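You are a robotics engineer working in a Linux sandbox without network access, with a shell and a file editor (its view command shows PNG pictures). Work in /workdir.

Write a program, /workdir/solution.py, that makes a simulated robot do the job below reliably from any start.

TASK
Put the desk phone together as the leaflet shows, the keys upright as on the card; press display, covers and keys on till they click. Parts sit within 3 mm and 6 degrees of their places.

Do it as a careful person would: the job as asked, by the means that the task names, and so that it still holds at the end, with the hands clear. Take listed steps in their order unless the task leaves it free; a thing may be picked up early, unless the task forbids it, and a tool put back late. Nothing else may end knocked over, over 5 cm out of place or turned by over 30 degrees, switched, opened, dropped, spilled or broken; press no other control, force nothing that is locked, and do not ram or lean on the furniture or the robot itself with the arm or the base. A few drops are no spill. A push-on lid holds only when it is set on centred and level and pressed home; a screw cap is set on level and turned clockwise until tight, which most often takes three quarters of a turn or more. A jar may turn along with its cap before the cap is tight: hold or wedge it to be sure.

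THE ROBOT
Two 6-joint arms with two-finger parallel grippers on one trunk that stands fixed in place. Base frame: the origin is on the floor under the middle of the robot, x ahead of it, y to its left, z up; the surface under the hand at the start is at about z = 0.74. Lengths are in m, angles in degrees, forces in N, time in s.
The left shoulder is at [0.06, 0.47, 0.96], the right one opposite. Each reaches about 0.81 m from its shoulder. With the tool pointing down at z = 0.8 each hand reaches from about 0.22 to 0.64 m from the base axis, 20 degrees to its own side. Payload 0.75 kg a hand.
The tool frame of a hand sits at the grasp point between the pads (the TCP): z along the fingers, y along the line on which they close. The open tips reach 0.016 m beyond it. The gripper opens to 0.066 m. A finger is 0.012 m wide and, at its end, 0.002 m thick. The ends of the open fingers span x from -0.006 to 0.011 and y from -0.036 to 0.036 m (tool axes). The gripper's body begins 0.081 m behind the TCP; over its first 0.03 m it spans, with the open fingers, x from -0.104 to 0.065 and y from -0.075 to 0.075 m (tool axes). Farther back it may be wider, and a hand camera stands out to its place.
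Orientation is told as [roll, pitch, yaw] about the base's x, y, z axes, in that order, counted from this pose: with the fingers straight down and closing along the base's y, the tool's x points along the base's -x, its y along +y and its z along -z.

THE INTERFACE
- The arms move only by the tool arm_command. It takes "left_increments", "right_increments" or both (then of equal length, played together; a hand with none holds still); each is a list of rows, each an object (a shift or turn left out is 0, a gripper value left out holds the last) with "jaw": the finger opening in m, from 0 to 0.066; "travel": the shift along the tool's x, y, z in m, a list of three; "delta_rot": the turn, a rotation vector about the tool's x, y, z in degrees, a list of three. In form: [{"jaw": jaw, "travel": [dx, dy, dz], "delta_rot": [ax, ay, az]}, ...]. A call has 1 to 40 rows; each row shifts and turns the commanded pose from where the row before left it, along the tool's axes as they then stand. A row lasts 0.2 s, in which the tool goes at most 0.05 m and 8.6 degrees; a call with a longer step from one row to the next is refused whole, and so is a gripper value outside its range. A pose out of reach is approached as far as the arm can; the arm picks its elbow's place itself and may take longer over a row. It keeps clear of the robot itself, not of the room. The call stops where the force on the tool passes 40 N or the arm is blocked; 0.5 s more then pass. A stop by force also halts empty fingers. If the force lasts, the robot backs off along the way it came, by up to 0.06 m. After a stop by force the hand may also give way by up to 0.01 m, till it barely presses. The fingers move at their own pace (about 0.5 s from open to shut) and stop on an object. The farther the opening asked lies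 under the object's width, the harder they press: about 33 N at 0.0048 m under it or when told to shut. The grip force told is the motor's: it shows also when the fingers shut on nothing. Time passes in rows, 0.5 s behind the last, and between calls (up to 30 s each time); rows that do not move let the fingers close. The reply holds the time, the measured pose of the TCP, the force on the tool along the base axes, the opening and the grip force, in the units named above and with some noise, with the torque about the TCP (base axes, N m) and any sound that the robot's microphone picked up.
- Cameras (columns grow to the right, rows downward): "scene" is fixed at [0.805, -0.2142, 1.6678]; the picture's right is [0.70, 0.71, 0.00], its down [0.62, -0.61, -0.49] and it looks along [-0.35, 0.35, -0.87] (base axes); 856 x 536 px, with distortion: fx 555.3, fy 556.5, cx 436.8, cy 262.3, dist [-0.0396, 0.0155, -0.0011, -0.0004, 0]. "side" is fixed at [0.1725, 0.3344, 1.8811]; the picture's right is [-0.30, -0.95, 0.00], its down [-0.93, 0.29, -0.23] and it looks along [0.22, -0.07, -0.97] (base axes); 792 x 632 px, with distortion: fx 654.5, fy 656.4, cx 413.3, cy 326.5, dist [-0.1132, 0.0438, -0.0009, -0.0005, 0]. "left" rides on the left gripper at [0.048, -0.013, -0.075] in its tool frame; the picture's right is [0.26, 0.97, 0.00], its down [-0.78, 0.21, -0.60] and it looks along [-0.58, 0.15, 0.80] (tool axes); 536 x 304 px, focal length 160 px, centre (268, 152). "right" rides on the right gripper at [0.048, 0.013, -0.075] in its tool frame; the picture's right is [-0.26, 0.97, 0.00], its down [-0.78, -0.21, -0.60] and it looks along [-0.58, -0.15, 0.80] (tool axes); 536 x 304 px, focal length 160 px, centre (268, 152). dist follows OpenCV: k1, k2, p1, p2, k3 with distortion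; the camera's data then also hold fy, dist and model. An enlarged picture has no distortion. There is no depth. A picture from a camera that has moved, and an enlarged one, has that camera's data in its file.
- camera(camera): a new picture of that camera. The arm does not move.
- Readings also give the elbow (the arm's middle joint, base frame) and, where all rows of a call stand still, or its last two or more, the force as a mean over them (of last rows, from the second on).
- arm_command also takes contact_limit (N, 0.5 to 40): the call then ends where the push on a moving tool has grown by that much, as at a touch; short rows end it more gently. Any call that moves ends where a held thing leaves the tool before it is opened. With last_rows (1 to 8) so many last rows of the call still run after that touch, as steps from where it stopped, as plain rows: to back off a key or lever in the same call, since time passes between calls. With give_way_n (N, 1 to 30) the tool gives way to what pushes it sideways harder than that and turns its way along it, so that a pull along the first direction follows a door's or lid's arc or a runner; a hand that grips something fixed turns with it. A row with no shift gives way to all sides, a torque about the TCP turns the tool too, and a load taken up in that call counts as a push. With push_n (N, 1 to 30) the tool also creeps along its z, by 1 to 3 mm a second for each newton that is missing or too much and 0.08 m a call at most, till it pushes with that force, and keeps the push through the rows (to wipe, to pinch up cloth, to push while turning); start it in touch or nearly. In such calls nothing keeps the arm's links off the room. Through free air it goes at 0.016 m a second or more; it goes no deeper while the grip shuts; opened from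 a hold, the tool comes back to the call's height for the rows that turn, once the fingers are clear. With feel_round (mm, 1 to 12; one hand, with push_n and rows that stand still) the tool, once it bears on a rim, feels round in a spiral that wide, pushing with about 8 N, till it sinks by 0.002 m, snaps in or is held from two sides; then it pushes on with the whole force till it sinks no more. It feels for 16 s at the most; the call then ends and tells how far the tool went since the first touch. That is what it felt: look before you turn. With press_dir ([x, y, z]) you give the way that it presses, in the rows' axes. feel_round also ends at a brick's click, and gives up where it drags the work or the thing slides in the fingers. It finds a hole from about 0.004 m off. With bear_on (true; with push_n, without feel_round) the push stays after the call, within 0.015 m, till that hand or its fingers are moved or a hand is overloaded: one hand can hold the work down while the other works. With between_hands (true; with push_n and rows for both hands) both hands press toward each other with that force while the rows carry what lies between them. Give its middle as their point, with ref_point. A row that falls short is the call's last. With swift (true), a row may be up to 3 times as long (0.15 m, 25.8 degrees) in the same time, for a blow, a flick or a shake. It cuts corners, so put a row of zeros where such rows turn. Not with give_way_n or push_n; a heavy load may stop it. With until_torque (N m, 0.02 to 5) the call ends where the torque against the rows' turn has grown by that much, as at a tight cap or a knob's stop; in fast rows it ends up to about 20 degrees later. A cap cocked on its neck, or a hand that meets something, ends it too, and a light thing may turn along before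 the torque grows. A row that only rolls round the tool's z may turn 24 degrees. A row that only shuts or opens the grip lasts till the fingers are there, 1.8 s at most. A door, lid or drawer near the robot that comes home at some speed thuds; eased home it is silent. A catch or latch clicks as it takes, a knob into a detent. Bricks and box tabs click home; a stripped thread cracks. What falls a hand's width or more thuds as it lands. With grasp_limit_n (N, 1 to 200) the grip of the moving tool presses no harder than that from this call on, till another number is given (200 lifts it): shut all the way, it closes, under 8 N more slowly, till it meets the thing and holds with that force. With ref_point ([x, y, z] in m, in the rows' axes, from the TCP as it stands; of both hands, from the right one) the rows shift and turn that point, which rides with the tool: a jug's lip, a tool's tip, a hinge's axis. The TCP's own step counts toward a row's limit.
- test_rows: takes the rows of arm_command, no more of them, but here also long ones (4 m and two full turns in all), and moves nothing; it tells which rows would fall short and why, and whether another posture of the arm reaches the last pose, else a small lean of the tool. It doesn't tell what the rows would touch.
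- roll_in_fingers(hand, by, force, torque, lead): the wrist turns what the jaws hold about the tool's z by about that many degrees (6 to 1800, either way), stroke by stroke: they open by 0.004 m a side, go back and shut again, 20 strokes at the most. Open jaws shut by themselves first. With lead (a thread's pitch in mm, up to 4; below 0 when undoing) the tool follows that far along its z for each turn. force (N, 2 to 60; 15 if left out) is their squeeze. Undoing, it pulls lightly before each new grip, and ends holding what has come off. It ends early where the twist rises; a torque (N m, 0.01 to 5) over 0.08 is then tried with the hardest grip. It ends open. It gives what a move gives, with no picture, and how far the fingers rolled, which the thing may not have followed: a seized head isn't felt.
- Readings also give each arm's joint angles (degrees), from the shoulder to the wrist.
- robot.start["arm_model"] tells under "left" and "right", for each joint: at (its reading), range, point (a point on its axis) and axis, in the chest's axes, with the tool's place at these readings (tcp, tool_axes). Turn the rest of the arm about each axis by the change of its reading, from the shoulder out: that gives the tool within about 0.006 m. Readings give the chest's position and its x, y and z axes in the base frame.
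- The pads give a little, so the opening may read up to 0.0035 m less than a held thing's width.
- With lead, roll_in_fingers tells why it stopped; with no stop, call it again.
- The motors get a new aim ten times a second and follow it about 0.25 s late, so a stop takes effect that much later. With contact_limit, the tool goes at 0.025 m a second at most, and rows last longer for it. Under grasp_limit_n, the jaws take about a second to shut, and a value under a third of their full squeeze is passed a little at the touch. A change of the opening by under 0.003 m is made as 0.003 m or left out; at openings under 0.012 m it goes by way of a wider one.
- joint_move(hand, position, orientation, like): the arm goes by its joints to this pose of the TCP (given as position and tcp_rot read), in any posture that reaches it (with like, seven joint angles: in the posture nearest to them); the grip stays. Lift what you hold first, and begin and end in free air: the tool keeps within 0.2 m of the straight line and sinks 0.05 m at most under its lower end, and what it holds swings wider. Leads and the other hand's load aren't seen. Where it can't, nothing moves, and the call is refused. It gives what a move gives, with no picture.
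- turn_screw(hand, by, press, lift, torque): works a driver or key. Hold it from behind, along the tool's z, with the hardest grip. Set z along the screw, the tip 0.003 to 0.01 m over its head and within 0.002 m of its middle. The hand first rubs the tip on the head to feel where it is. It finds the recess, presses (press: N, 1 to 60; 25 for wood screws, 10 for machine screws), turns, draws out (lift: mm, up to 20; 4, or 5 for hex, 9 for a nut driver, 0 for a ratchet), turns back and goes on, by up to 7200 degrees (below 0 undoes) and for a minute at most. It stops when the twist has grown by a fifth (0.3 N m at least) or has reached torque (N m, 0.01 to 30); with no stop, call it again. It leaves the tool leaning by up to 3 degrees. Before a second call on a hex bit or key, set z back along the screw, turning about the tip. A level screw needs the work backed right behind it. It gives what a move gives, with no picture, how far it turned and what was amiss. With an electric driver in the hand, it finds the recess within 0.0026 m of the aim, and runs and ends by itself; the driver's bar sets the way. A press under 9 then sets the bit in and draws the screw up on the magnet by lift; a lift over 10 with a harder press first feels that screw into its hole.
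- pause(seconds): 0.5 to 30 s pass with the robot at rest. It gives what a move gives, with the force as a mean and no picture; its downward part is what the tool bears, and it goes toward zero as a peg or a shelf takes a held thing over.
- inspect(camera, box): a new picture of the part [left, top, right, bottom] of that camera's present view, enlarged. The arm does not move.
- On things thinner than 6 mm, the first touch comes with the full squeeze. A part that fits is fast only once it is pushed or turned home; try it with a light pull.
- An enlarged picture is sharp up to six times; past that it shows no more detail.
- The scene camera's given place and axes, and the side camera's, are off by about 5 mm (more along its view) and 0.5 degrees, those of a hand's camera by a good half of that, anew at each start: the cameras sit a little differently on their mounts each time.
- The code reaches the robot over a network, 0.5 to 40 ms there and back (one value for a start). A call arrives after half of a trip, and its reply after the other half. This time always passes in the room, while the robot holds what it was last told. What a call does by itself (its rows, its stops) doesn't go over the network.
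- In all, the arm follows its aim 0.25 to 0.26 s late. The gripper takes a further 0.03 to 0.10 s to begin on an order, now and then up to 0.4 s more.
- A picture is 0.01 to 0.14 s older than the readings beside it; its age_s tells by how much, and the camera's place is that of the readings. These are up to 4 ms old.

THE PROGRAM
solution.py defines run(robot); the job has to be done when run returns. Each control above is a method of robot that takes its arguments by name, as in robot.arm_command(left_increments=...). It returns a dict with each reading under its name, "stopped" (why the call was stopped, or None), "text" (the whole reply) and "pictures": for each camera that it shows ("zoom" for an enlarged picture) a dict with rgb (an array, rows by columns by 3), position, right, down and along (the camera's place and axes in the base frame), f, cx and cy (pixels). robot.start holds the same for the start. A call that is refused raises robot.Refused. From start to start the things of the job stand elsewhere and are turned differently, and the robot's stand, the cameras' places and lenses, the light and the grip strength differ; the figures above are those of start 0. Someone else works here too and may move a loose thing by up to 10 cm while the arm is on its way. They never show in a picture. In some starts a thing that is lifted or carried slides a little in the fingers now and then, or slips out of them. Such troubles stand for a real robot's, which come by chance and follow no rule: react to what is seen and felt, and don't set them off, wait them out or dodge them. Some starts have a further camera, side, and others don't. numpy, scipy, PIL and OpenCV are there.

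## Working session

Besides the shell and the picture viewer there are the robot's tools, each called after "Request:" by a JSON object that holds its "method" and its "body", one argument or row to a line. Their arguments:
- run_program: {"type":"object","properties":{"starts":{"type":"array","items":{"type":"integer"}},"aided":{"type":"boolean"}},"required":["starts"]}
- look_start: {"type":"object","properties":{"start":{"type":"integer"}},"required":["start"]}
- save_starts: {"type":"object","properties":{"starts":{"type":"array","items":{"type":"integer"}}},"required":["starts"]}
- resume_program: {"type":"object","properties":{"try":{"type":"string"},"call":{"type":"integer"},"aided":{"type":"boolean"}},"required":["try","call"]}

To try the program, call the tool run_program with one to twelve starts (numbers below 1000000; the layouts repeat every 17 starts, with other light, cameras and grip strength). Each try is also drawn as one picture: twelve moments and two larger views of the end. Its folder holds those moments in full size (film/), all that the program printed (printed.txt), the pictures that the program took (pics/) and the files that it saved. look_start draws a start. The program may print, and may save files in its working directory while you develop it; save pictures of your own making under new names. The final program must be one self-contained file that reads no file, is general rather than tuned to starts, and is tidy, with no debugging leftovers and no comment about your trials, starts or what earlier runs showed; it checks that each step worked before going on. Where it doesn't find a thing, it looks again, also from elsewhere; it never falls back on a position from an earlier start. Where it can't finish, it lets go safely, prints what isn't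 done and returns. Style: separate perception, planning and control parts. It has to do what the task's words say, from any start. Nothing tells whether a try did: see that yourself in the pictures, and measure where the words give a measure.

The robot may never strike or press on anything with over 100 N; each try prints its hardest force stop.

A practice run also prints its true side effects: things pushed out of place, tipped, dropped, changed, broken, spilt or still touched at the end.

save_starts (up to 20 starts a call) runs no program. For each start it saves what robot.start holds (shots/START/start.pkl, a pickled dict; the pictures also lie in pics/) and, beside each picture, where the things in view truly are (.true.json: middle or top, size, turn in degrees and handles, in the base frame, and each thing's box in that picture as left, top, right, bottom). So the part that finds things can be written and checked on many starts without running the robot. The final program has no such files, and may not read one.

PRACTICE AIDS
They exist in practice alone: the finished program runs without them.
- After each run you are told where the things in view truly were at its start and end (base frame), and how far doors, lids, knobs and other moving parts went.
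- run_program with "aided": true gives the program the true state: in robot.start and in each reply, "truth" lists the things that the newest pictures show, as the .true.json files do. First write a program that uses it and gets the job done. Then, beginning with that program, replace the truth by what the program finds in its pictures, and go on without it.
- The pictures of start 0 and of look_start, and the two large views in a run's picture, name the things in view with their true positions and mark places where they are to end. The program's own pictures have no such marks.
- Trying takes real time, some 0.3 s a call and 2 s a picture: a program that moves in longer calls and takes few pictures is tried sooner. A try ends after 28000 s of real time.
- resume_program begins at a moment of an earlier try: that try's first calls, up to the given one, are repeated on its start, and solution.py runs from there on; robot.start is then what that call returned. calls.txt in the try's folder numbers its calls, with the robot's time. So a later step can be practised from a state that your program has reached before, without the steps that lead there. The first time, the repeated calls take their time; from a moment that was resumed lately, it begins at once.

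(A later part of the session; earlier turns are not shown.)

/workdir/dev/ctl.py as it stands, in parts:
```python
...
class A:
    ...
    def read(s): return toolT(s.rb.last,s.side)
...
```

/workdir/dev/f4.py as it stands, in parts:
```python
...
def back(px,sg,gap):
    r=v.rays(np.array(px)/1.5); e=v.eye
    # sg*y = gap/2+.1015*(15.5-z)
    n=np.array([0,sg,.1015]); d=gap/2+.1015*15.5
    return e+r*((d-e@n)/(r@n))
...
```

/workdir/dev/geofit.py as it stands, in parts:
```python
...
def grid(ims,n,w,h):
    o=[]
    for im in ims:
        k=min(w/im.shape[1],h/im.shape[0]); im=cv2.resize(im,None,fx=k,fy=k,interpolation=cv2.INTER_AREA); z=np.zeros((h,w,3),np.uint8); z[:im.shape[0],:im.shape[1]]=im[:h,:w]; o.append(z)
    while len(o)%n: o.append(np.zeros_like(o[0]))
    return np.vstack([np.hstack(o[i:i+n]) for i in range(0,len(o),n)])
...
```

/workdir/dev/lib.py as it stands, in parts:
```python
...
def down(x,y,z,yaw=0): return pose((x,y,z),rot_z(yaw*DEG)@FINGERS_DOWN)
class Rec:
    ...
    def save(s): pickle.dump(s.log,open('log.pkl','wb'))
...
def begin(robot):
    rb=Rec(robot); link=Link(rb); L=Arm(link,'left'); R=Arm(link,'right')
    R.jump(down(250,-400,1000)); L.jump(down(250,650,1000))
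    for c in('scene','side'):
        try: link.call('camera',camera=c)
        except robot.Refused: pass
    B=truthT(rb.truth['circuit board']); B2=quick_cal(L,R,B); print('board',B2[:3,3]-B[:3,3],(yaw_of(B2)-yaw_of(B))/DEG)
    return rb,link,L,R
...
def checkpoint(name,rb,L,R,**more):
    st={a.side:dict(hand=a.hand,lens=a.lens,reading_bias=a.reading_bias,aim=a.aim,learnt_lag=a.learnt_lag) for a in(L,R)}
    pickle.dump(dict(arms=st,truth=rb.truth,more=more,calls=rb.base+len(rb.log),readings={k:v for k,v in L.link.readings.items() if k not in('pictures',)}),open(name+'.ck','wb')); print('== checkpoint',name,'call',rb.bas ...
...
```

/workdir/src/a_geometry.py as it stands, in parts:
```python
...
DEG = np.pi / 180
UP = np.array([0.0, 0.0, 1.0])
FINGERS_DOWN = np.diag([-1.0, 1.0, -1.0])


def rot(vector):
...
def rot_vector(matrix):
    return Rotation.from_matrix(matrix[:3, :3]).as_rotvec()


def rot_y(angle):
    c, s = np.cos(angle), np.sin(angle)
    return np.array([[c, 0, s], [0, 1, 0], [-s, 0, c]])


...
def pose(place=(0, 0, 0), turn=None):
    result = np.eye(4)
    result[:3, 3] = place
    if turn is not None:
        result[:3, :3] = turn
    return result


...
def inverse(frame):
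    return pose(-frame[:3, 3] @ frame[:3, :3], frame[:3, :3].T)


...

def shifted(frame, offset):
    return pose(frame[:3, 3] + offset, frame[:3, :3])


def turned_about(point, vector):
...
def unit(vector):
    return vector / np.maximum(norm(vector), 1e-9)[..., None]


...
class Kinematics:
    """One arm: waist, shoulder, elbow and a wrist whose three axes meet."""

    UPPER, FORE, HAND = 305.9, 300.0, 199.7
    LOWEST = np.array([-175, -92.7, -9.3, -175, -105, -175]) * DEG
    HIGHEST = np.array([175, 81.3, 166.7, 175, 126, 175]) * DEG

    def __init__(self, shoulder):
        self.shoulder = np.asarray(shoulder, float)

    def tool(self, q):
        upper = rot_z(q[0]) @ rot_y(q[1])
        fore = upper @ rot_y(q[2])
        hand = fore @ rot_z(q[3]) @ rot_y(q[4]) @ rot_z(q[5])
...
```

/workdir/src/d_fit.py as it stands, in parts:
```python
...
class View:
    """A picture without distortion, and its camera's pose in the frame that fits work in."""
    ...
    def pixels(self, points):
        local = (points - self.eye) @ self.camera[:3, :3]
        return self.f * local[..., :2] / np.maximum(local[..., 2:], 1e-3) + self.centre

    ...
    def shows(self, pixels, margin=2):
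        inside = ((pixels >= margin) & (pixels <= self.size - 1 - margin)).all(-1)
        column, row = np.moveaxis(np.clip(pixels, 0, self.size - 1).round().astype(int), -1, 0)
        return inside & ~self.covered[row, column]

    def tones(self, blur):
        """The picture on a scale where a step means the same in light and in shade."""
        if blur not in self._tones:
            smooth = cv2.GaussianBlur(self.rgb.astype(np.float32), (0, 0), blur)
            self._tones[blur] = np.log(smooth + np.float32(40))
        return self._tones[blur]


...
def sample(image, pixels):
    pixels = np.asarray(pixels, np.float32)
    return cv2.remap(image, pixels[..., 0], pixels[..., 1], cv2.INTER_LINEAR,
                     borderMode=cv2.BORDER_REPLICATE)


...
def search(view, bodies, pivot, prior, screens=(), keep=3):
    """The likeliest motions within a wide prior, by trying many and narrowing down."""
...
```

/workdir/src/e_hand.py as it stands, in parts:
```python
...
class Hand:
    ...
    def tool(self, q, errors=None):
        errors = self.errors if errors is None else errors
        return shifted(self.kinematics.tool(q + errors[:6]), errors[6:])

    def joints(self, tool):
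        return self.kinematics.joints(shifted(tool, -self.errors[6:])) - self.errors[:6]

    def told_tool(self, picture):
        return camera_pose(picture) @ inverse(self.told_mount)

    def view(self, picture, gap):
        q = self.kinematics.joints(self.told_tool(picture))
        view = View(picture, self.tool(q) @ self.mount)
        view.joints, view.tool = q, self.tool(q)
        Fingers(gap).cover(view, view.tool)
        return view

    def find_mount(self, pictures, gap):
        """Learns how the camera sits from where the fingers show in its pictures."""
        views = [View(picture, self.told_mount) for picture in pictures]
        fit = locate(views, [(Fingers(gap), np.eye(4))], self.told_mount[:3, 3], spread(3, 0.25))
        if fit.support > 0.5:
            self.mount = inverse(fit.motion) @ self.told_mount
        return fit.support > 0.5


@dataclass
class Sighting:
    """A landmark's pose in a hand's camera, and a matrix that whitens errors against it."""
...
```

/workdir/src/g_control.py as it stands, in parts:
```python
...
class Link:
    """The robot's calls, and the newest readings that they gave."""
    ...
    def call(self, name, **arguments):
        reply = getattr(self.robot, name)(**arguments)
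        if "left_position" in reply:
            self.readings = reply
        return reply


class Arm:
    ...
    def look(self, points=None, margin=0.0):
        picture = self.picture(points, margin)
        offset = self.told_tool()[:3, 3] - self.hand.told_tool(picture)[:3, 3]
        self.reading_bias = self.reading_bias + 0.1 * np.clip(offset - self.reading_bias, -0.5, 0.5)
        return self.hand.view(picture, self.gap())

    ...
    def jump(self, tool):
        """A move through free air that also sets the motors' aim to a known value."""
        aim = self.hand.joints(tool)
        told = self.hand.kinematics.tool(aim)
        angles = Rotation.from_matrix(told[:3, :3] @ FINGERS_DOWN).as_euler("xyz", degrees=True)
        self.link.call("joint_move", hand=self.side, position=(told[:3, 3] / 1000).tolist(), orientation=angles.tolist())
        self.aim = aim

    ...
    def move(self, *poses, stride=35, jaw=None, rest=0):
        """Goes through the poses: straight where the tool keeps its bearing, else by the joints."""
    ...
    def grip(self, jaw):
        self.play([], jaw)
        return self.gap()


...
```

View /workdir/view/t.jpg

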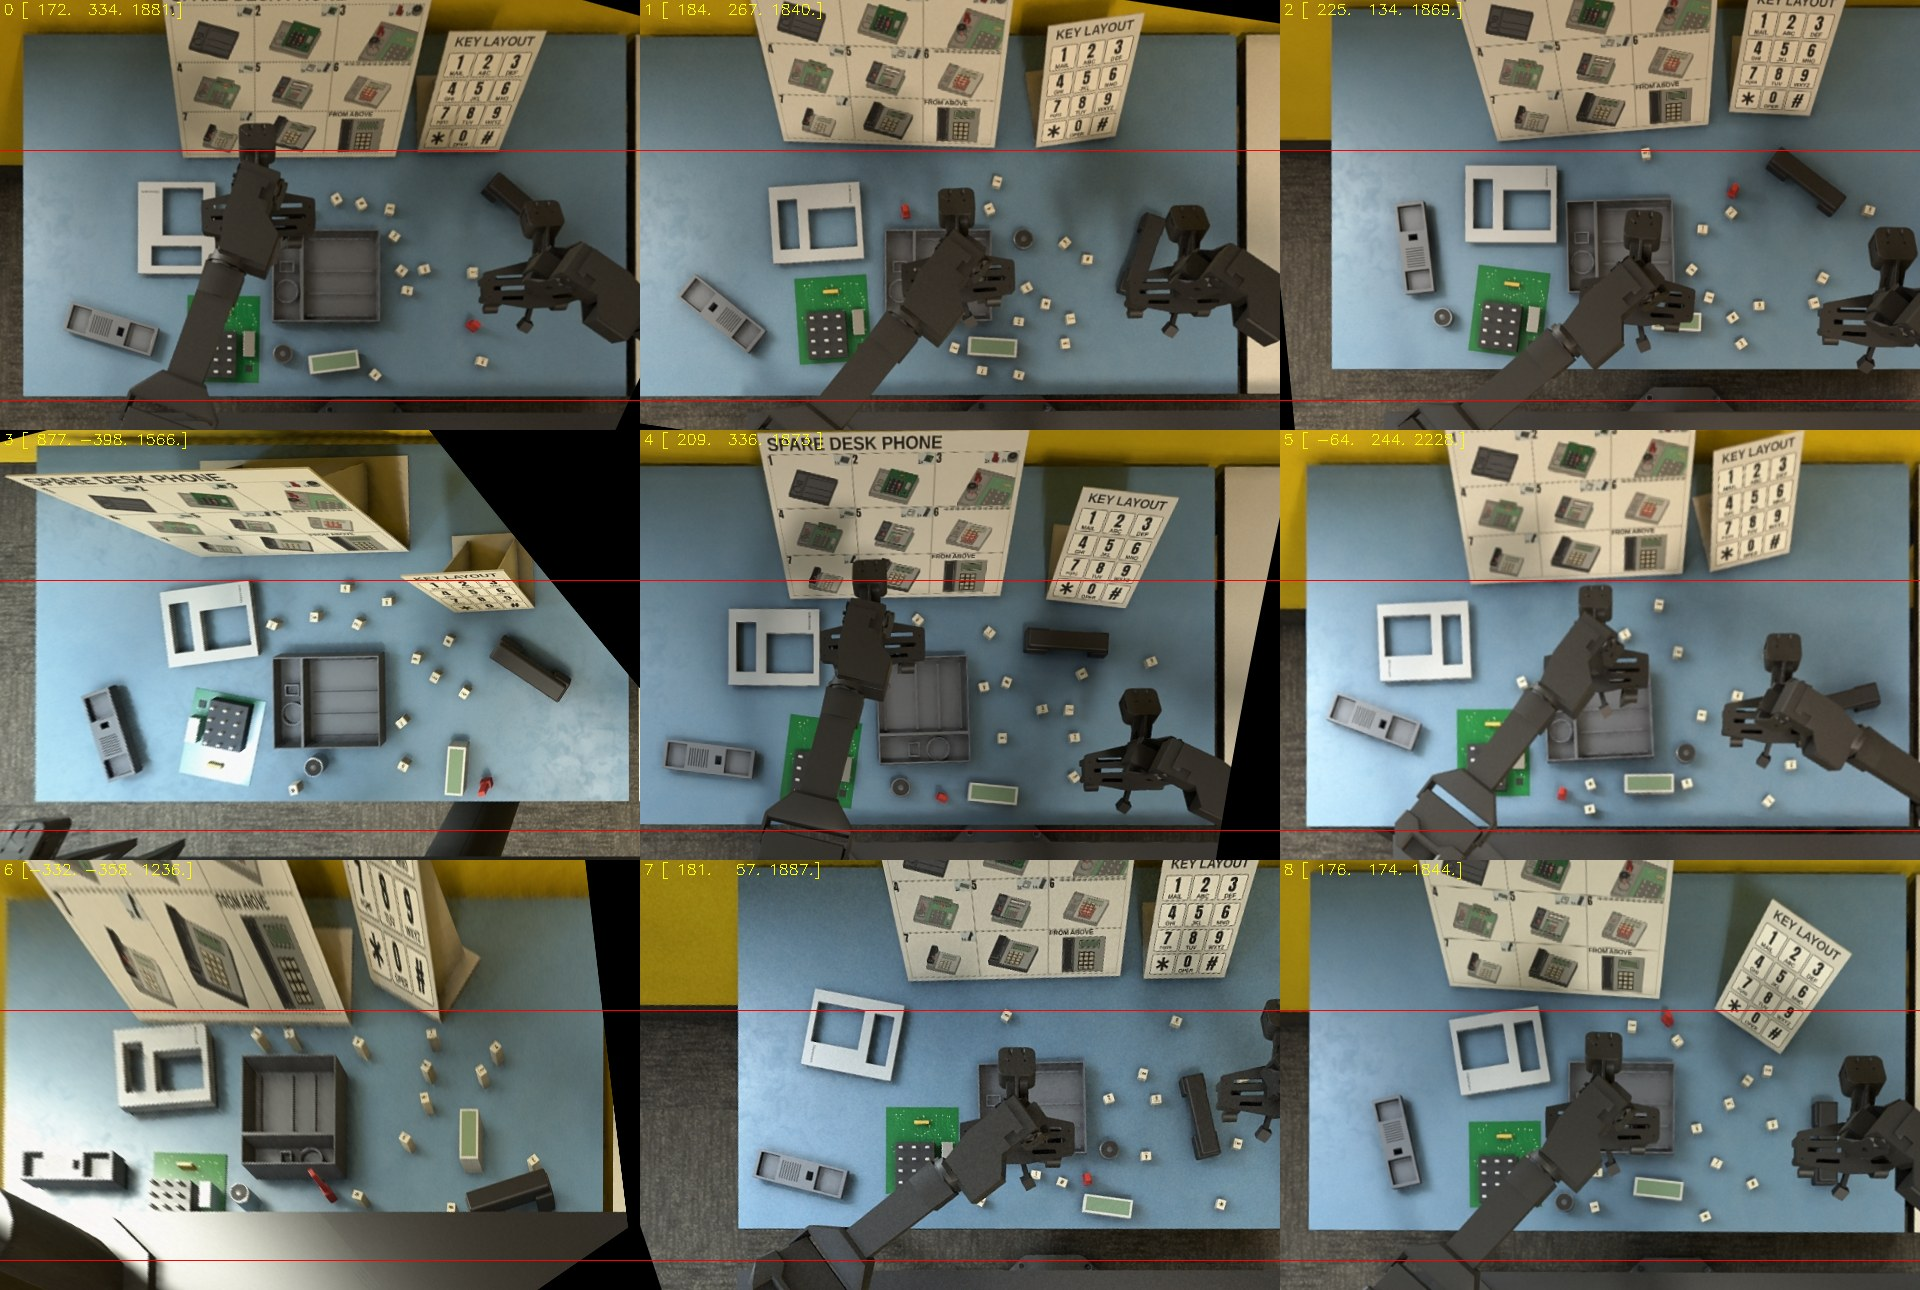

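View /workdir/view/t2.jpg

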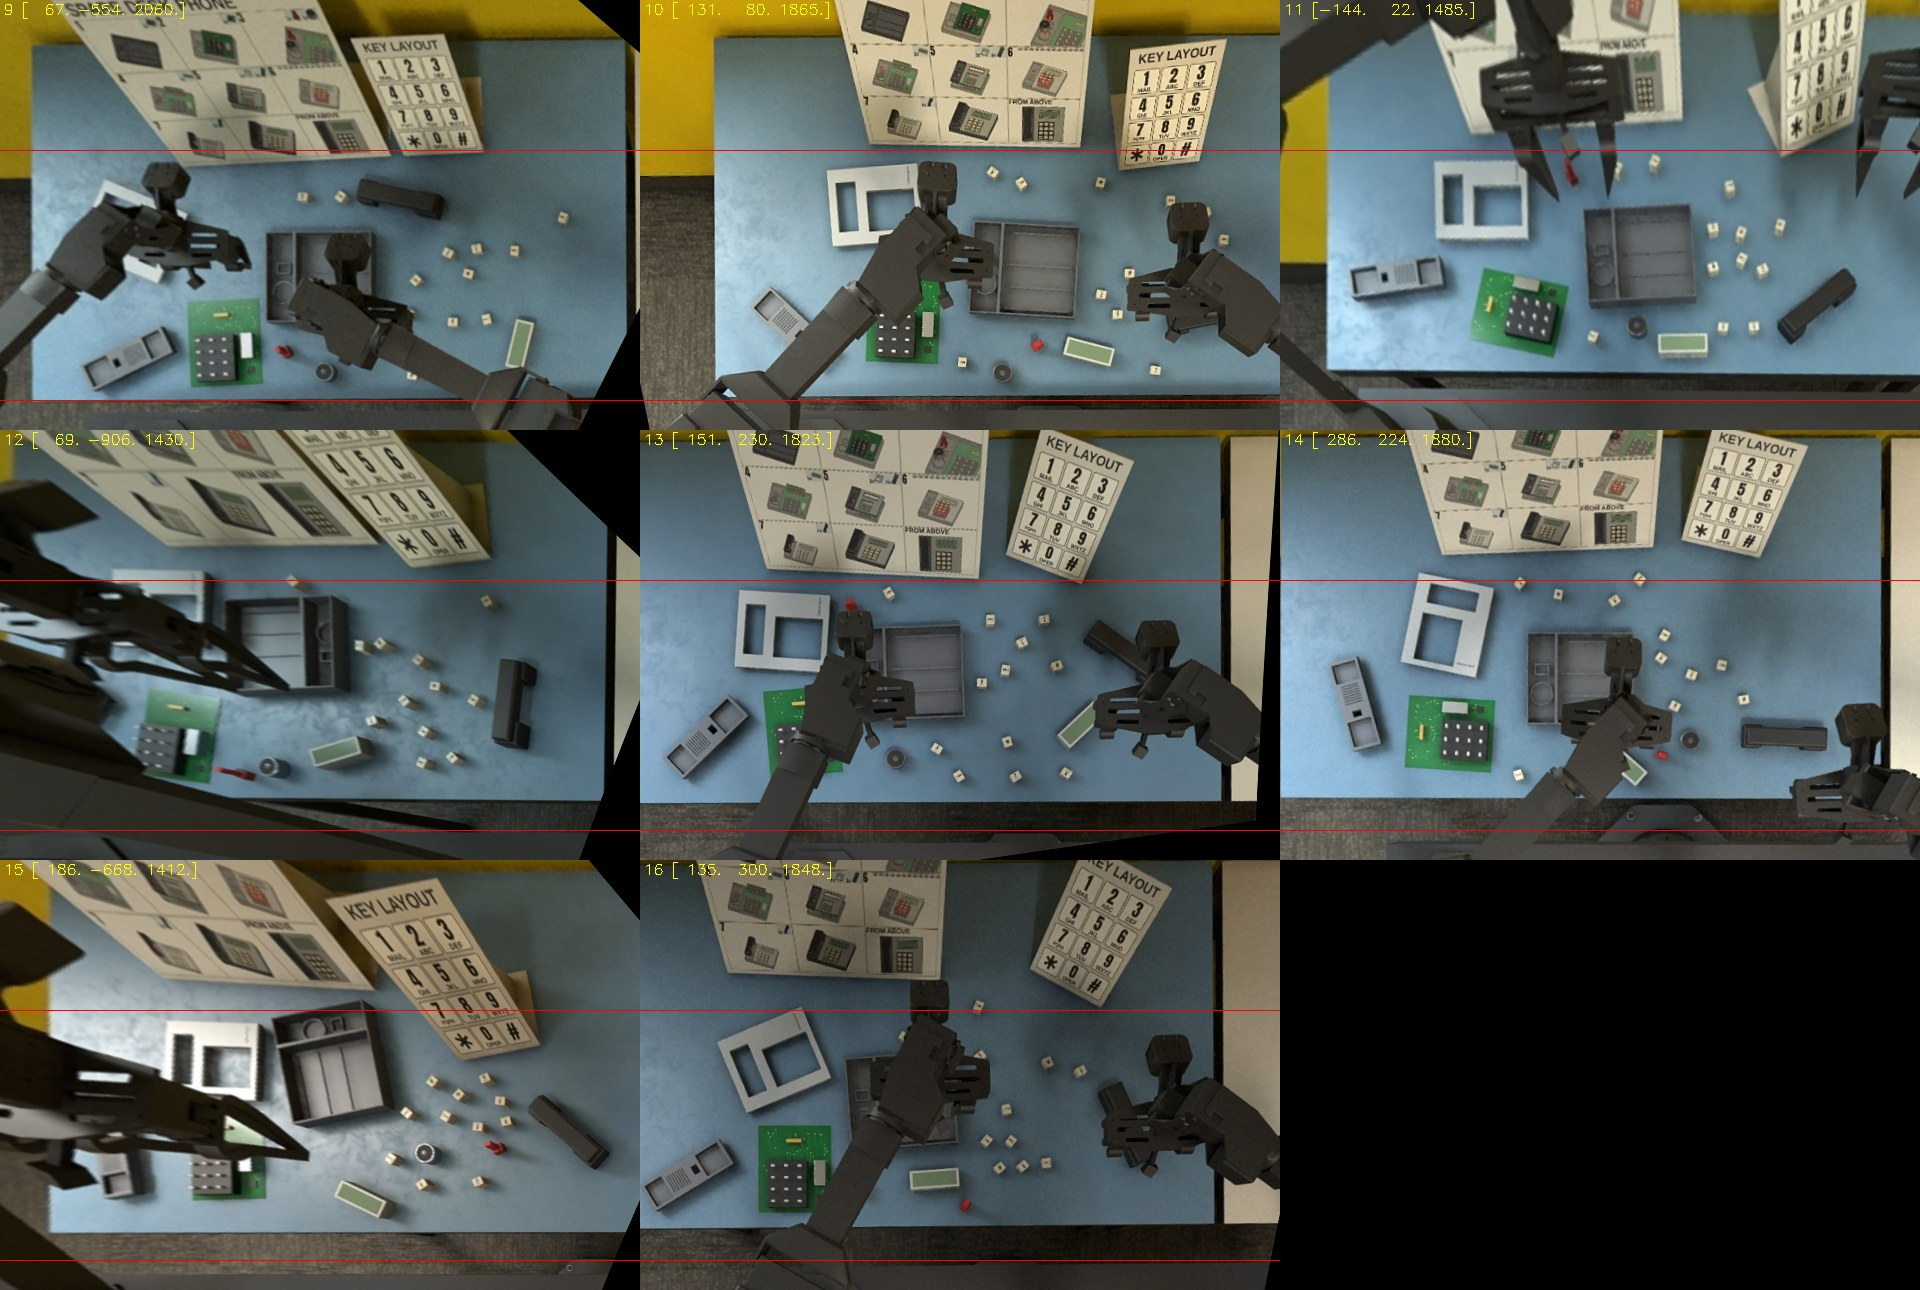

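```bash
cd /workdir; cat > solution.py <<'E'
import sys; sys.path.insert(0,'/workdir/dev')
from lib import *
import re
def run(robot):
    rb=Rec(robot); link=Link(rb); L=Arm(link,'left'); R=Arm(link,'right')
    R.jump(down(250,-400,1000)); L.jump(down(400,400,950)); first=True
    def rows(poses):
        out=[]; a=L.hand.kinematics.tool(L.aim)
        for b in poses:
            d=inverse(a)@b; out.append(dict(travel=(d[:3,3]/1000).tolist(),delta_rot=(rot_vector(d)/DEG).tolist())); a=b
        return out
    for jaw in(66,20):
      L.grip(jaw)
      for y in(700,560,470,400,300,150,0):
        line=[]
        for yaw in(0,45,90,135,-45,-90,-135):
            poses=[down(380,y,950,yaw),down(380,y,758,yaw)]+[down(x,y,758,yaw) for x in range(330,149,-5)]
            t=robot.test_rows(left_increments=rows(poses))['text']
            if first: print(t[:900]); first=False
            m=re.search(r'rows? (\d+)',t); k=int(m.group(1)) if m else 0
            why=re.search(r'\(row \d+: ([^;)]*)',t)
            line.append(f"{yaw}:{330-5*(k-3) if k>2 else -k}({why.group(1)[:28] if why else ''})")
        print(jaw,y,*line)
    print(' '*1500)
E
```

```text
(no output)
```

Request:
{"method": "run_program", "body": {
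  "starts": [0]
}}

```text
start 0: the program ran to its end; ended at 9 s after 102 calls; force stops 0; side effects: none; picture: runs/013_start0/film.png
truly, at the start (base frame, m): phone tub middle [0.445, 0.2, 0.752], turned -90.0 degrees; circuit board middle [0.324, 0.402, 0.751], turned -91.0 degrees; phone speaker middle [0.293, 0.285, 0.748], turned 159.0 degrees; hook plunger middle [0.349, -0.091, 0.757], turned 50.0 degrees; spare handset middle [0.577, -0.184, 0.758], turned 139.0 degrees; phone display middle [0.277, 0.184, 0.75], turned -83.0 degrees; cradle cover middle [0.342, 0.621, 0.749], turned 163.0 degrees; keypad cover middle [0.541, 0.493, 0.746], turned 90.0 degrees; eight keycap middle [0.252, 0.102, 0.747], turned 47.0 degrees; star keycap middle [0.598, 0.178, 0.747], turned 30.0 degrees; three keycap middle [0.578, 0.073, 0.747], turned -8.0 degrees; five keycap middle [0.46, 0.005, 0.747], turned 104.0 degrees; pound keycap middle [0.589, 0.129, 0.747], turned 29.0 degrees; one keycap middle [0.453, -0.091, 0.747], turned -1.0 degrees; seven keycap middle [0.573, 0.235, 0.747], turned -168.0 degrees; zero keycap middle [0.457, 0.05, 0.747], turned 53.0 degrees
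truly, at the end (base frame, m): phone tub middle [0.445, 0.2, 0.752], turned -90.0 degrees; circuit board middle [0.324, 0.402, 0.751], turned -91.0 degrees; phone speaker middle [0.293, 0.285, 0.748], turned 159.0 degrees; hook plunger middle [0.349, -0.091, 0.757], turned 50.0 degrees; spare handset middle [0.577, -0.184, 0.758], turned 139.0 degrees; phone display middle [0.277, 0.184, 0.75], turned -83.0 degrees; cradle cover middle [0.342, 0.621, 0.749], turned 163.0 degrees; keypad cover middle [0.541, 0.493, 0.746], turned 90.0 degrees; eight keycap middle [0.252, 0.102, 0.747], turned 47.0 degrees; star keycap middle [0.598, 0.178, 0.747], turned 30.0 degrees; three keycap middle [0.578, 0.073, 0.747], turned -8.0 degrees; five keycap middle [0.46, 0.005, 0.747], turned 104.0 degrees; pound keycap middle [0.589, 0.129, 0.747], turned 29.0 degrees; one keycap middle [0.453, -0.091, 0.747], turned -1.0 degrees; seven keycap middle [0.573, 0.235, 0.747], turned -168.0 degrees; zero keycap middle [0.457, 0.05, 0.747], turned 53.0 degrees
t) 90:250(the arm would meet the robot) 135:250(the arm would meet the robot) -45:235(the arm would meet the robot) -90:250(the arm would meet the robot) -135:235(the arm would meet the robot)
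20 300 0:235(the arm would meet the robot) 45:235(the arm would meet the robot) 90:250(the arm would meet the robot) 135:240(the arm would meet the robot) -45:235(the arm would meet the robot) -90:250(the arm would meet the robot) -135:235(the arm would meet the robot)
20 150 0:235(the arm would meet the robot) 45:235(the arm would meet the robot) 90:250(the arm would meet the robot) 135:-1(joint 6 at its end (1 is at ) -45:235(the arm would meet the robot) -90:250(the arm would meet the robot) -135:235(the arm would meet the robot)
20 0 0:235(the arm would meet the robot) 45:235(the arm would meet the robot) 90:250(the arm would meet the robot) 135:-1(joint 6 at its end (1 is at ) -45:235(the arm would meet the robot) -90:250(the arm would meet the robot) -135:235(the arm would meet the robot)
```

```bash
cd /workdir; cut -c1-420 runs/013_start0/printed.txt | head -24
```

```text
every row is in reach
66 700 0:0() 45:0() 90:0() 135:0() -45:0() -90:0() -135:300(joint 6 at its end (1 is at )
66 560 0:235(the arm would meet the robot) 45:235(the arm would meet the robot) 90:250(the arm would meet the robot) 135:235(the arm would meet the robot) -45:235(the arm would meet the robot) -90:250(the arm would meet the robot) -135:260(the arm would meet the robot)
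66 470 0:235(the arm would meet the robot) 45:235(the arm would meet the robot) 90:250(the arm would meet the robot) 135:250(the arm would meet the robot) -45:235(the arm would meet the robot) -90:250(the arm would meet the robot) -135:245(the arm would meet the robot)
66 400 0:230(the arm would meet the robot) 45:235(the arm would meet the robot) 90:250(the arm would meet the robot) 135:250(the arm would meet the robot) -45:235(the arm would meet the robot) -90:250(the arm would meet the robot) -135:235(the arm would meet the robot)
66 300 0:235(the arm would meet the robot) 45:235(the arm would meet the robot) 90:250(the arm would meet the robot) 135:240(the arm would meet the robot) -45:235(the arm would meet the robot) -90:250(the arm would meet the robot) -135:235(the arm would meet the robot)
66 150 0:235(the arm would meet the robot) 45:235(the arm would meet the robot) 90:250(the arm would meet the robot) 135:-1(joint 6 at its end (1 is at ) -45:235(the arm would meet the robot) -90:250(the arm would meet the robot) -135:235(the arm would meet the robot)
66 0 0:235(the arm would meet the robot) 45:235(the arm would meet the robot) 90:250(the arm would meet the robot) 135:-1(joint 6 at its end (1 is at ) -45:235(the arm would meet the robot) -90:250(the arm would meet the robot) -135:235(the arm would meet the robot)
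20 700 0:0() 45:0() 90:0() 135:0() -45:0() -90:0() -135:300(joint 6 at its end (1 is at )
20 560 0:235(the arm would meet the robot) 45:235(the arm would meet the robot) 90:250(the arm would meet the robot) 135:235(the arm would meet the robot) -45:235(the arm would meet the robot) -90:250(the arm would meet the robot) -135:260(the arm would meet the robot)
20 470 0:235(the arm would meet the robot) 45:235(the arm would meet the robot) 90:250(the arm would meet the robot) 135:250(the arm would meet the robot) -45:235(the arm would meet the robot) -90:250(the arm would meet the robot) -135:245(the arm would meet the robot)
20 400 0:230(the arm would meet the robot) 45:235(the arm would meet the robot) 90:250(the arm would meet the robot) 135:250(the arm would meet the robot) -45:235(the arm would meet the robot) -90:250(the arm would meet the robot) -135:235(the arm would meet the robot)
20 300 0:235(the arm would meet the robot) 45:235(the arm would meet the robot) 90:250(the arm would meet the robot) 135:240(the arm would meet the robot) -45:235(the arm would meet the robot) -90:250(the arm would meet the robot) -135:235(the arm would meet the robot)
20 150 0:235(the arm would meet the robot) 45:235(the arm would meet the robot) 90:250(the arm would meet the robot) 135:-1(joint 6 at its end (1 is at ) -45:235(the arm would meet the robot) -90:250(the arm would meet the robot) -135:235(the arm would meet the robot)
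20 0 0:235(the arm would meet the robot) 45:235(the arm would meet the robot) 90:250(the arm would meet the robot) 135:-1(joint 6 at its end (1 is at ) -45:235(the arm would meet the robot) -90:250(the arm would meet the robot) -135:235(the arm would meet the robot)
                                                                                                                                                                                                                                                                                                                                                                                                                                    
```

```bash
cd /workdir; python3 - <<'E'
s=open('src/a_geometry.py').read()
s=s.replace('''FINGERS_DOWN = np.diag([-1.0, 1.0, -1.0])
''','''FINGERS_DOWN = np.diag([-1.0, 1.0, -1.0])
TABLE = 740.0
''')
a=s.index('    def joints(self, tool):')
s=s[:a]+'''    def joints(self, tool):
        """Joint angles for poses, elbow up; beyond reach, those of the stretched arm."""
        x, y, z = np.moveaxis(tool[..., :3, 3] - self.HAND * tool[..., :3, 2] - self.shoulder, -1, 0)
        span = np.sqrt(x * x + y * y + z * z)
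        slope = np.arctan2(np.hypot(x, y), z)

        def corner(near, far):
            return np.arccos(np.clip((near**2 + span**2 - far**2) / (2 * near * span), -1, 1))

        waist = np.arctan2(y, x)
        upper = slope - corner(self.UPPER, self.FORE)
        fore = slope + corner(self.FORE, self.UPPER)
        rows = np.moveaxis(tool[..., :3, :3], (-2, -1), (0, 1))
        out = np.cos(waist) * rows[0] + np.sin(waist) * rows[1]
        side = np.cos(waist) * rows[1] - np.sin(waist) * rows[0]
        across = np.cos(fore) * out - np.sin(fore) * rows[2]
        ahead = np.sin(fore) * out + np.cos(fore) * rows[2]
        return np.stack([waist, upper, fore - upper, np.arctan2(side[2], across[2]),
                         np.arccos(np.clip(ahead[2], -1, 1)), np.arctan2(ahead[1], -ahead[0])], -1)

    def room(self, q):
        """How far the joints are from their ends, a straight elbow and a straight wrist."""
        return np.minimum(q - self.LOWEST, self.HIGHEST - q).min(-1)
'''
s=s.replace('''    LOWEST = np.array([-175, -92.7, -9.3, -175, -105, -175]) * DEG
    HIGHEST = np.array([175, 81.3, 166.7, 175, 126, 175]) * DEG''','''    LOWEST = np.array([-175, -92.7, 14, -125, 10, -175]) * DEG
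    HIGHEST = np.array([175, 81.3, 166.7, 125, 126, 175]) * DEG''')
s=s.replace('''def shifted(frame, offset):
    return pose(frame[:3, 3] + offset, frame[:3, :3])''','''def shifted(frame, offset):
    result = frame.copy()
    result[..., :3, 3] += offset
    return result''')
open('src/a_geometry.py','w').write(s)
s=open('src/e_hand.py').read()
s=s.replace('''    def told_tool(self, picture):''','''    def room(self, tool):
        return self.kinematics.room(self.joints(tool))

    def aimed(self, eye, target, back):
        """The tool's pose that shows a target clear of the fingers, its camera's side to the back."""
        z = unit(np.subtract(target, eye))
        x = unit(back - z * (z @ back))
        turn = np.c_[x, np.cross(z, x), z] @ rot_y(12 * DEG)
        return pose(eye - turn @ self.mount[:3, 3], turn)

    def told_tool(self, picture):''')
open('src/e_hand.py','w').write(s)
E
cat > solution.py <<'E'
import sys; sys.path.insert(0,'/workdir/dev')
from lib import *
def sweep(arm,ys):
    out=[]
    for i,y in enumerate(ys):
        for x in (260,390,520,650)[::1 if i%2==0 else -1]:
            eye=np.array([min(max(x-40,260),470+.1*(x-520)),y,1040.]); P=arm.hand.aimed(eye,(x,y,740),np.array([-1,.27*(1 if arm.side=='left' else -1),0.]))
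            if arm.hand.room(P)<3*DEG: print('skip',x,y); continue
            arm.move(P,rest=1); v=arm.look(); out.append((arm.side,v.rgb,v.f,v.centre,v.camera,v.covered,v.joints))
    return out
def run(robot):
    rb,link,L,R=begin(robot); checkpoint('cal',rb,L,R)
    V=sweep(L,(680,430,180)); L.move(down(250,650,1000)); V+=sweep(R,(-320,-70)); R.move(down(250,-400,1000))
    for c in('scene','side'):
        try: link.call('camera',camera=c)
        except robot.Refused: pass
    pickle.dump((V,rb.truth),open('survey.pkl','wb')); rb.save(); print(' '*1500)
E
python3 - <<'E'
import sys; sys.path.insert(0,'/workdir/dev')
from lib import *
K=Kinematics((60,470,960)); q=np.array([[.3,.4,1.5,.3,.8,-1],[-.3,.2,1.2,-.7,1.3,2]]); print(K.joints(np.array([K.tool(x) for x in q])),K.joints(K.tool(q[0])))
E
```

```text
[[ 0.3  0.4  1.5  0.3  0.8 -1. ]
 [-0.3  0.2  1.2 -0.7  1.3  2. ]] [ 0.3  0.4  1.5  0.3  0.8 -1. ]
```

Request:
{"method": "run_program", "body": {
  "starts": [3,6,7,11,15],
  "aided": true
}}

```text
start 3: the program ran to its end; ended at 92 s after 72 calls; force stops 0; side effects: none; picture: runs/014_start3/film.png
truly, at the start (base frame, m): phone tub middle [0.471, 0.194, 0.752], turned -89.0 degrees; circuit board middle [0.391, 0.419, 0.751], turned 79.0 degrees; phone speaker middle [0.34, 0.224, 0.748], turned -2.0 degrees; hook plunger middle [0.3, -0.115, 0.757], turned -77.0 degrees; spare handset middle [0.533, -0.206, 0.758], turned -34.0 degrees; phone display middle [0.334, -0.058, 0.75], turned -4.0 degrees; cradle cover middle [0.404, 0.63, 0.749], turned -72.0 degrees; keypad cover middle [0.622, 0.435, 0.746], turned 7.0 degrees; eight keycap middle [0.552, 0.022, 0.747], turned -13.0 degrees; star keycap middle [0.293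, 0.265, 0.747], turned -168.0 degrees; three keycap middle [0.621, 0.139, 0.747], turned -26.0 degrees; five keycap middle [0.484, -0.074, 0.747], turned 146.0 degrees; pound keycap middle [0.587, -0.043, 0.747], turned 156.0 degrees; one keycap middle [0.62, 0.308, 0.747], turned 67.0 degrees; seven keycap middle [0.426, 0.051, 0.747], turned 129.0 degrees; zero keycap middle [0.34, 0.047, 0.747], turned -117.0 degrees
truly, at the end (base frame, m): phone tub middle [0.471, 0.194, 0.752], turned -89.0 degrees; circuit board middle [0.391, 0.419, 0.751], turned 79.0 degrees; phone speaker middle [0.34, 0.224, 0.748], turned -2.0 degrees; hook plunger middle [0.3, -0.115, 0.757], turned -77.0 degrees; spare handset middle [0.533, -0.206, 0.758], turned -34.0 degrees; phone display middle [0.334, -0.058, 0.75], turned -4.0 degrees; cradle cover middle [0.404, 0.63, 0.749], turned -72.0 degrees; keypad cover middle [0.622, 0.435, 0.746], turned 7.0 degrees; eight keycap middle [0.552, 0.022, 0.747], turned -13.0 degrees; star keycap middle [0.293, 0.265, 0.747], turned -168.0 degrees; three keycap middle [0.621, 0.139, 0.747], turned -26.0 degrees; five keycap middle [0.484, -0.074, 0.747], turned 146.0 degrees; pound keycap middle [0.587, -0.043, 0.747], turned 156.0 degrees; one keycap middle [0.62, 0.308, 0.747], turned 67.0 degrees; seven keycap middle [0.426, 0.051, 0.747], turned 129.0 degrees; zero keycap middle [0.34, 0.047, 0.747], turned -117.0 degrees
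left [-0.   -0.19  0.68 -2.51  1.71  0.34] [0.   0.   0.71] miss [1.43 2.18 1.26 1.13 1.29 0.75]
right [-0.09 -0.14  0.43  2.39 -1.79  0.65] [-0.17 -1.53 -0.68] miss [0.53 0.99 2.8  0.97 0.83]
board [-8.06  3.25  0.  ] 0.4431743379832502
== checkpoint cal call 32
skip 650 -70
skip 520 -70

start 6: the program ran to its end; ended at 89 s after 70 calls; force stops 0; side effects: none; picture: runs/014_start6/film.png
truly, at the start (base frame, m): phone tub middle [0.465, 0.248, 0.752], turned 0.0 degrees; circuit board middle [0.327, 0.475, 0.751], turned -92.0 degrees; phone speaker middle [0.314, 0.351, 0.748], turned -48.0 degrees; hook plunger middle [0.328, 0.19, 0.757], turned -147.0 degrees; spare handset middle [0.297, -0.173, 0.758], turned 18.0 degrees; phone display middle [0.423, -0.093, 0.75], turned 180.0 degrees; cradle cover middle [0.367, 0.685, 0.749], turned 179.0 degrees; keypad cover middle [0.57, 0.51, 0.746], turned 4.0 degrees; eight keycap middle [0.502, -0.004, 0.747], turned 13.0 degrees; star keycap middle [0.313, 0.125, 0.747], turned 72.0 degrees; three keycap middle [0.381, -0.215, 0.747], turned 130.0 degrees; five keycap middle [0.628, 0.259, 0.747], turned 98.0 degrees; pound keycap middle [0.288, -0.057, 0.747], turned 176.0 degrees; one keycap middle [0.627, -0.017, 0.747], turned -81.0 degrees; seven keycap middle [0.601, -0.141, 0.747], turned 139.0 degrees; zero keycap middle [0.555, -0.114, 0.747], turned -145.0 degrees
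truly, at the end (base frame, m): phone tub middle [0.465, 0.248, 0.752], turned 0.0 degrees; circuit board middle [0.327, 0.475, 0.751], turned -92.0 degrees; phone speaker middle [0.314, 0.351, 0.748], turned -48.0 degrees; hook plunger middle [0.328, 0.19, 0.757], turned -147.0 degrees; spare handset middle [0.297, -0.173, 0.758], turned 18.0 degrees; phone display middle [0.423, -0.093, 0.75], turned 180.0 degrees; cradle cover middle [0.367, 0.685, 0.749], turned 179.0 degrees; keypad cover middle [0.57, 0.51, 0.746], turned 4.0 degrees; eight keycap middle [0.502, -0.004, 0.747], turned 13.0 degrees; star keycap middle [0.313, 0.125, 0.747], turned 72.0 degrees; three keycap middle [0.381, -0.215, 0.747], turned 130.0 degrees; five keycap middle [0.628, 0.259, 0.747], turned 98.0 degrees; pound keycap middle [0.288, -0.057, 0.747], turned 176.0 degrees; one keycap middle [0.627, -0.017, 0.747], turned -81.0 degrees; seven keycap middle [0.601, -0.141, 0.747], turned 139.0 degrees; zero keycap middle [0.555, -0.114, 0.747], turned -145.0 degrees
skip 3
left [ 0.   -0.29  0.43  0.63 -2.43 -0.09] [-0.   -0.   -0.37] miss [1.5  2.84 1.3  0.93 1.48]
right [-1.13 -0.28 -0.11  0.62  2.48  1.53] [ 0.26 -0.22  0.41] miss [1.49 0.51 1.6  1.3  1.59]
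board [ 6.69 -3.16  0.  ] -0.4463145899316004
== checkpoint cal call 30
skip 650 -70
skip 520 -70

start 7: the program ran to its end; ended at 98 s after 72 calls; force stops 0; side effects: none; picture: runs/014_start7/film.png
truly, at the start (base frame, m): phone tub middle [0.494, 0.063, 0.752], turned -89.0 degrees; circuit board middle [0.415, 0.282, 0.751], turned -90.0 degrees; phone speaker middle [0.415, -0.089, 0.748], turned 164.0 degrees; hook plunger middle [0.357, -0.046, 0.757], turned 13.0 degrees; spare handset middle [0.48, -0.267, 0.758], turned 103.0 degrees; phone display middle [0.303, -0.085, 0.75], turned -98.0 degrees; cradle cover middle [0.367, 0.52, 0.749], turned 166.0 degrees; keypad cover middle [0.641, 0.417, 0.746], turned 169.0 degrees; eight keycap middle [0.565, -0.156, 0.747], turned 167.0 degrees; star keycap middle [0.307, -0.31, 0.747], turned -16.0 degrees; three keycap middle [0.558, -0.354, 0.747], turned 101.0 degrees; five keycap middle [0.679, 0.114, 0.747], turned 149.0 degrees; pound keycap middle [0.351, 0.004, 0.747], turned -111.0 degrees; one keycap middle [0.366, 0.056, 0.747], turned -97.0 degrees; seven keycap middle [0.314, 0.165, 0.747], turned 154.0 degrees; zero keycap middle [0.669, -0.222, 0.747], turned -109.0 degrees
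truly, at the end (base frame, m): phone tub middle [0.494, 0.063, 0.752], turned -89.0 degrees; circuit board middle [0.415, 0.282, 0.751], turned -90.0 degrees; phone speaker middle [0.415, -0.089, 0.748], turned 164.0 degrees; hook plunger middle [0.357, -0.046, 0.757], turned 13.0 degrees; spare handset middle [0.48, -0.267, 0.758], turned 103.0 degrees; phone display middle [0.303, -0.085, 0.75], turned -98.0 degrees; cradle cover middle [0.367, 0.52, 0.749], turned 166.0 degrees; keypad cover middle [0.641, 0.417, 0.746], turned 169.0 degrees; eight keycap middle [0.565, -0.156, 0.747], turned 167.0 degrees; star keycap middle [0.307, -0.31, 0.747], turned -16.0 degrees; three keycap middle [0.558, -0.354, 0.747], turned 101.0 degrees; five keycap middle [0.679, 0.114, 0.747], turned 149.0 degrees; pound keycap middle [0.351, 0.004, 0.747], turned -111.0 degrees; one keycap middle [0.366, 0.056, 0.747], turned -97.0 degrees; seven keycap middle [0.314, 0.165, 0.747], turned 154.0 degrees; zero keycap middle [0.669, -0.222, 0.747], turned -109.0 degrees
left [ 0.    0.08 -0.07  1.74  1.11 -1.14] [-0.   -0.   -1.05] miss [1.71 1.95 1.94 2.25 2.24 1.5 ]
right [ 0.77  0.3   0.51 -2.02 -0.4  -0.52] [-0.04  1.68  0.62] miss [0.61 1.63 2.22 1.29 0.97]
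board [-3.6   0.92  0.  ] 0.15602267695935826
== checkpoint cal call 32
skip 650 -70
skip 520 -70

start 11: the program ran to its end; ended at 89 s after 72 calls; force stops 0; side effects: none; picture: runs/014_start11/film.png
truly, at the start (base frame, m): phone tub middle [0.479, 0.127, 0.752], turned -86.0 degrees; circuit board middle [0.376, 0.37, 0.751], turned -12.0 degrees; phone speaker middle [0.343, 0.132, 0.748], turned -166.0 degrees; hook plunger middle [0.642, 0.264, 0.757], turned 36.0 degrees; spare handset middle [0.384, -0.22, 0.758], turned -140.0 degrees; phone display middle [0.307, 0.042, 0.75], turned -89.0 degrees; cradle cover middle [0.433, 0.602, 0.749], turned 9.0 degrees; keypad cover middle [0.589, 0.439, 0.746], turned 1.0 degrees; eight keycap middle [0.544, -0.148, 0.747], turned -16.0 degrees; star keycap middle [0.529, -0.071, 0.747], turned 158.0 degrees; three keycap middle [0.457, -0.114, 0.747], turned -65.0 degrees; five keycap middle [0.619, -0.048, 0.747], turned -164.0 degrees; pound keycap middle [0.46, -0.017, 0.747], turned 108.0 degrees; one keycap middle [0.344, -0.097, 0.747], turned 94.0 degrees; seven keycap middle [0.322, 0.219, 0.747], turned -22.0 degrees; zero keycap middle [0.477, -0.073, 0.747], turned -29.0 degrees
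truly, at the end (base frame, m): phone tub middle [0.479, 0.127, 0.752], turned -86.0 degrees; circuit board middle [0.376, 0.37, 0.751], turned -12.0 degrees; phone speaker middle [0.343, 0.132, 0.748], turned -166.0 degrees; hook plunger middle [0.642, 0.264, 0.757], turned 36.0 degrees; spare handset middle [0.384, -0.22, 0.758], turned -140.0 degrees; phone display middle [0.307, 0.042, 0.75], turned -89.0 degrees; cradle cover middle [0.433, 0.602, 0.749], turned 9.0 degrees; keypad cover middle [0.589, 0.439, 0.746], turned 1.0 degrees; eight keycap middle [0.544, -0.148, 0.747], turned -16.0 degrees; star keycap middle [0.529, -0.071, 0.747], turned 158.0 degrees; three keycap middle [0.457, -0.114, 0.747], turned -65.0 degrees; five keycap middle [0.619, -0.048, 0.747], turned -164.0 degrees; pound keycap middle [0.46, -0.017, 0.747], turned 108.0 degrees; one keycap middle [0.344, -0.097, 0.747], turned 94.0 degrees; seven keycap middle [0.322, 0.219, 0.747], turned -22.0 degrees; zero keycap middle [0.477, -0.073, 0.747], turned -29.0 degrees
left [-0.   -0.22  0.51 -2.07 -0.97 -3.15] [0.   0.   0.05] miss [1.69 1.33 2.95 1.63 1.54 3.88]
right [-1.91 -0.16  0.37  4.87  1.83 -3.32] [ 0.2  -2.04 -0.89] miss [0.82 1.37 3.47 1.24 1.4 ]
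board [-1.37 -0.7   0.  ] -0.36675571439889876
== checkpoint cal call 32
skip 650 -70
skip 520 -70

start 15: the program ran to its end; ended at 91 s after 70 calls; force stops 0; side effects: none; picture: runs/014_start15/film.png
truly, at the start (base frame, m): phone tub middle [0.587, 0.164, 0.752], turned -168.0 degrees; circuit board middle [0.412, 0.391, 0.751], turned -88.0 degrees; phone speaker middle [0.412, -0.018, 0.748], turned -41.0 degrees; hook plunger middle [0.424, -0.154, 0.757], turned 111.0 degrees; spare handset middle [0.453, -0.297, 0.758], turned 139.0 degrees; phone display middle [0.322, 0.104, 0.75], turned -116.0 degrees; cradle cover middle [0.417, 0.595, 0.749], turned -80.0 degrees; keypad cover middle [0.596, 0.406, 0.746], turned -2.0 degrees; eight keycap middle [0.475, -0.174, 0.747], turned 105.0 degrees; star keycap middle [0.527, -0.082, 0.747], turned -44.0 degrees; three keycap middle [0.357, -0.119, 0.747], turned -66.0 degrees; five keycap middle [0.515, -0.163, 0.747], turned 85.0 degrees; pound keycap middle [0.553, -0.03, 0.747], turned -40.0 degrees; one keycap middle [0.402, 0.051, 0.747], turned -38.0 degrees; seven keycap middle [0.485, -0.057, 0.747], turned 152.0 degrees; zero keycap middle [0.464, -0.119, 0.747], turned 85.0 degrees
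truly, at the end (base frame, m): phone tub middle [0.587, 0.164, 0.752], turned -168.0 degrees; circuit board middle [0.412, 0.391, 0.751], turned -88.0 degrees; phone speaker middle [0.412, -0.018, 0.748], turned -41.0 degrees; hook plunger middle [0.424, -0.154, 0.757], turned 111.0 degrees; spare handset middle [0.453, -0.297, 0.758], turned 139.0 degrees; phone display middle [0.322, 0.104, 0.75], turned -116.0 degrees; cradle cover middle [0.417, 0.595, 0.749], turned -80.0 degrees; keypad cover middle [0.596, 0.406, 0.746], turned -2.0 degrees; eight keycap middle [0.475, -0.174, 0.747], turned 105.0 degrees; star keycap middle [0.527, -0.082, 0.747], turned -44.0 degrees; three keycap middle [0.357, -0.119, 0.747], turned -66.0 degrees; five keycap middle [0.515, -0.163, 0.747], turned 85.0 degrees; pound keycap middle [0.553, -0.03, 0.747], turned -40.0 degrees; one keycap middle [0.402, 0.051, 0.747], turned -38.0 degrees; seven keycap middle [0.485, -0.057, 0.747], turned 152.0 degrees; zero keycap middle [0.464, -0.119, 0.747], turned 85.0 degrees
left [ 0.   -0.02  0.05  2.9  -1.41  3.69] [ 0.    0.   -1.54] miss [1.73 2.   2.26 1.03 3.46 3.81]
skip 4
right [-0.16 -0.16  0.08  0.31 -0.72  3.01] [ 0.16  0.29 -0.22] miss [1.18 1.01 0.88 1.06]
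board [3.01 0.28 0.  ] -0.4642664908787386
== checkpoint cal call 30
skip 650 -70
skip 520 -70
```

```bash
cd /workdir; cat > dev/sv.py <<'E'
from lib import *
def load(s,run='014'):
    V,truth=pickle.load(open(f'runs/{run}_start{s}/survey.pkl','rb')); out=[]
    for side,rgb,f,c,cam,cov,q in V:
        v=View(dict(rgb=rgb,f=f,cx=c[0]+.5,cy=c[1]+.5),cam); v.covered=cov; v.side=side; out.append(v)
    return out,truth
E
cat > dev/t1.py <<'E'
from sv import *
V,truth=load(3)
cv2.imwrite('view/t2.jpg',grid([np.where(v.covered[...,None],v.rgb//2+np.uint8([0,0,60]),v.rgb)[:,:,::-1] for v in V[:3]+V[4:10]+V[-6:-3]],3,536,304),[1,90])
ims=[]
P=np.stack([*np.meshgrid(np.arange(180,860,2.),np.arange(-560,880,2.),indexing='ij'),np.full((340,720),743.)],-1)
for s in(3,6,15):
    V,truth=load(s); acc=0;W=0; best=np.full(P.shape[:2],-9.)
    for v in V:
        px=v.pixels(P); d=unit(v.eye-P); ok=v.shows(px)&(d[...,2]>.62); t=sample(v.tones(.8),px); w=ok*d[...,2]**12
        b=t[...,2]-t[...,0]; ref=np.percentile(b[ok],70); acc=acc+sample(v.rgb,px)*w[...,None]; W=W+w; best=np.where(ok,np.maximum(best,b/ref),best); print('%.2f'%ref,end=' ')
    print()
    ims+=[(acc/(W[...,None]+1e-9))[::-1,::-1,::-1].astype(np.uint8),cv2.applyColorMap(np.clip(best*160+40,0,255).astype(np.uint8)[::-1,::-1],cv2.COLORMAP_TURBO)]
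cv2.imwrite('view/t.jpg',grid(ims,2,900,425),[1,90])
E
python3 dev/t1.py
```

```text
0.26 0.26 0.25 0.24 0.21 0.21 0.23 0.23 0.19 0.20 0.19 0.21 0.26 0.25 0.24 0.22 0.28 0.28 
0.22 0.21 0.21 0.20 0.14 0.15 0.19 0.20 0.17 0.16 0.14 0.14 0.16 0.15 0.12 0.12 0.17 0.17 
0.16 0.17 0.16 0.16 0.11 0.14 0.15 0.13 0.13 0.13 0.09 0.07 0.13 0.12 0.10 0.10 0.14 0.13 
```

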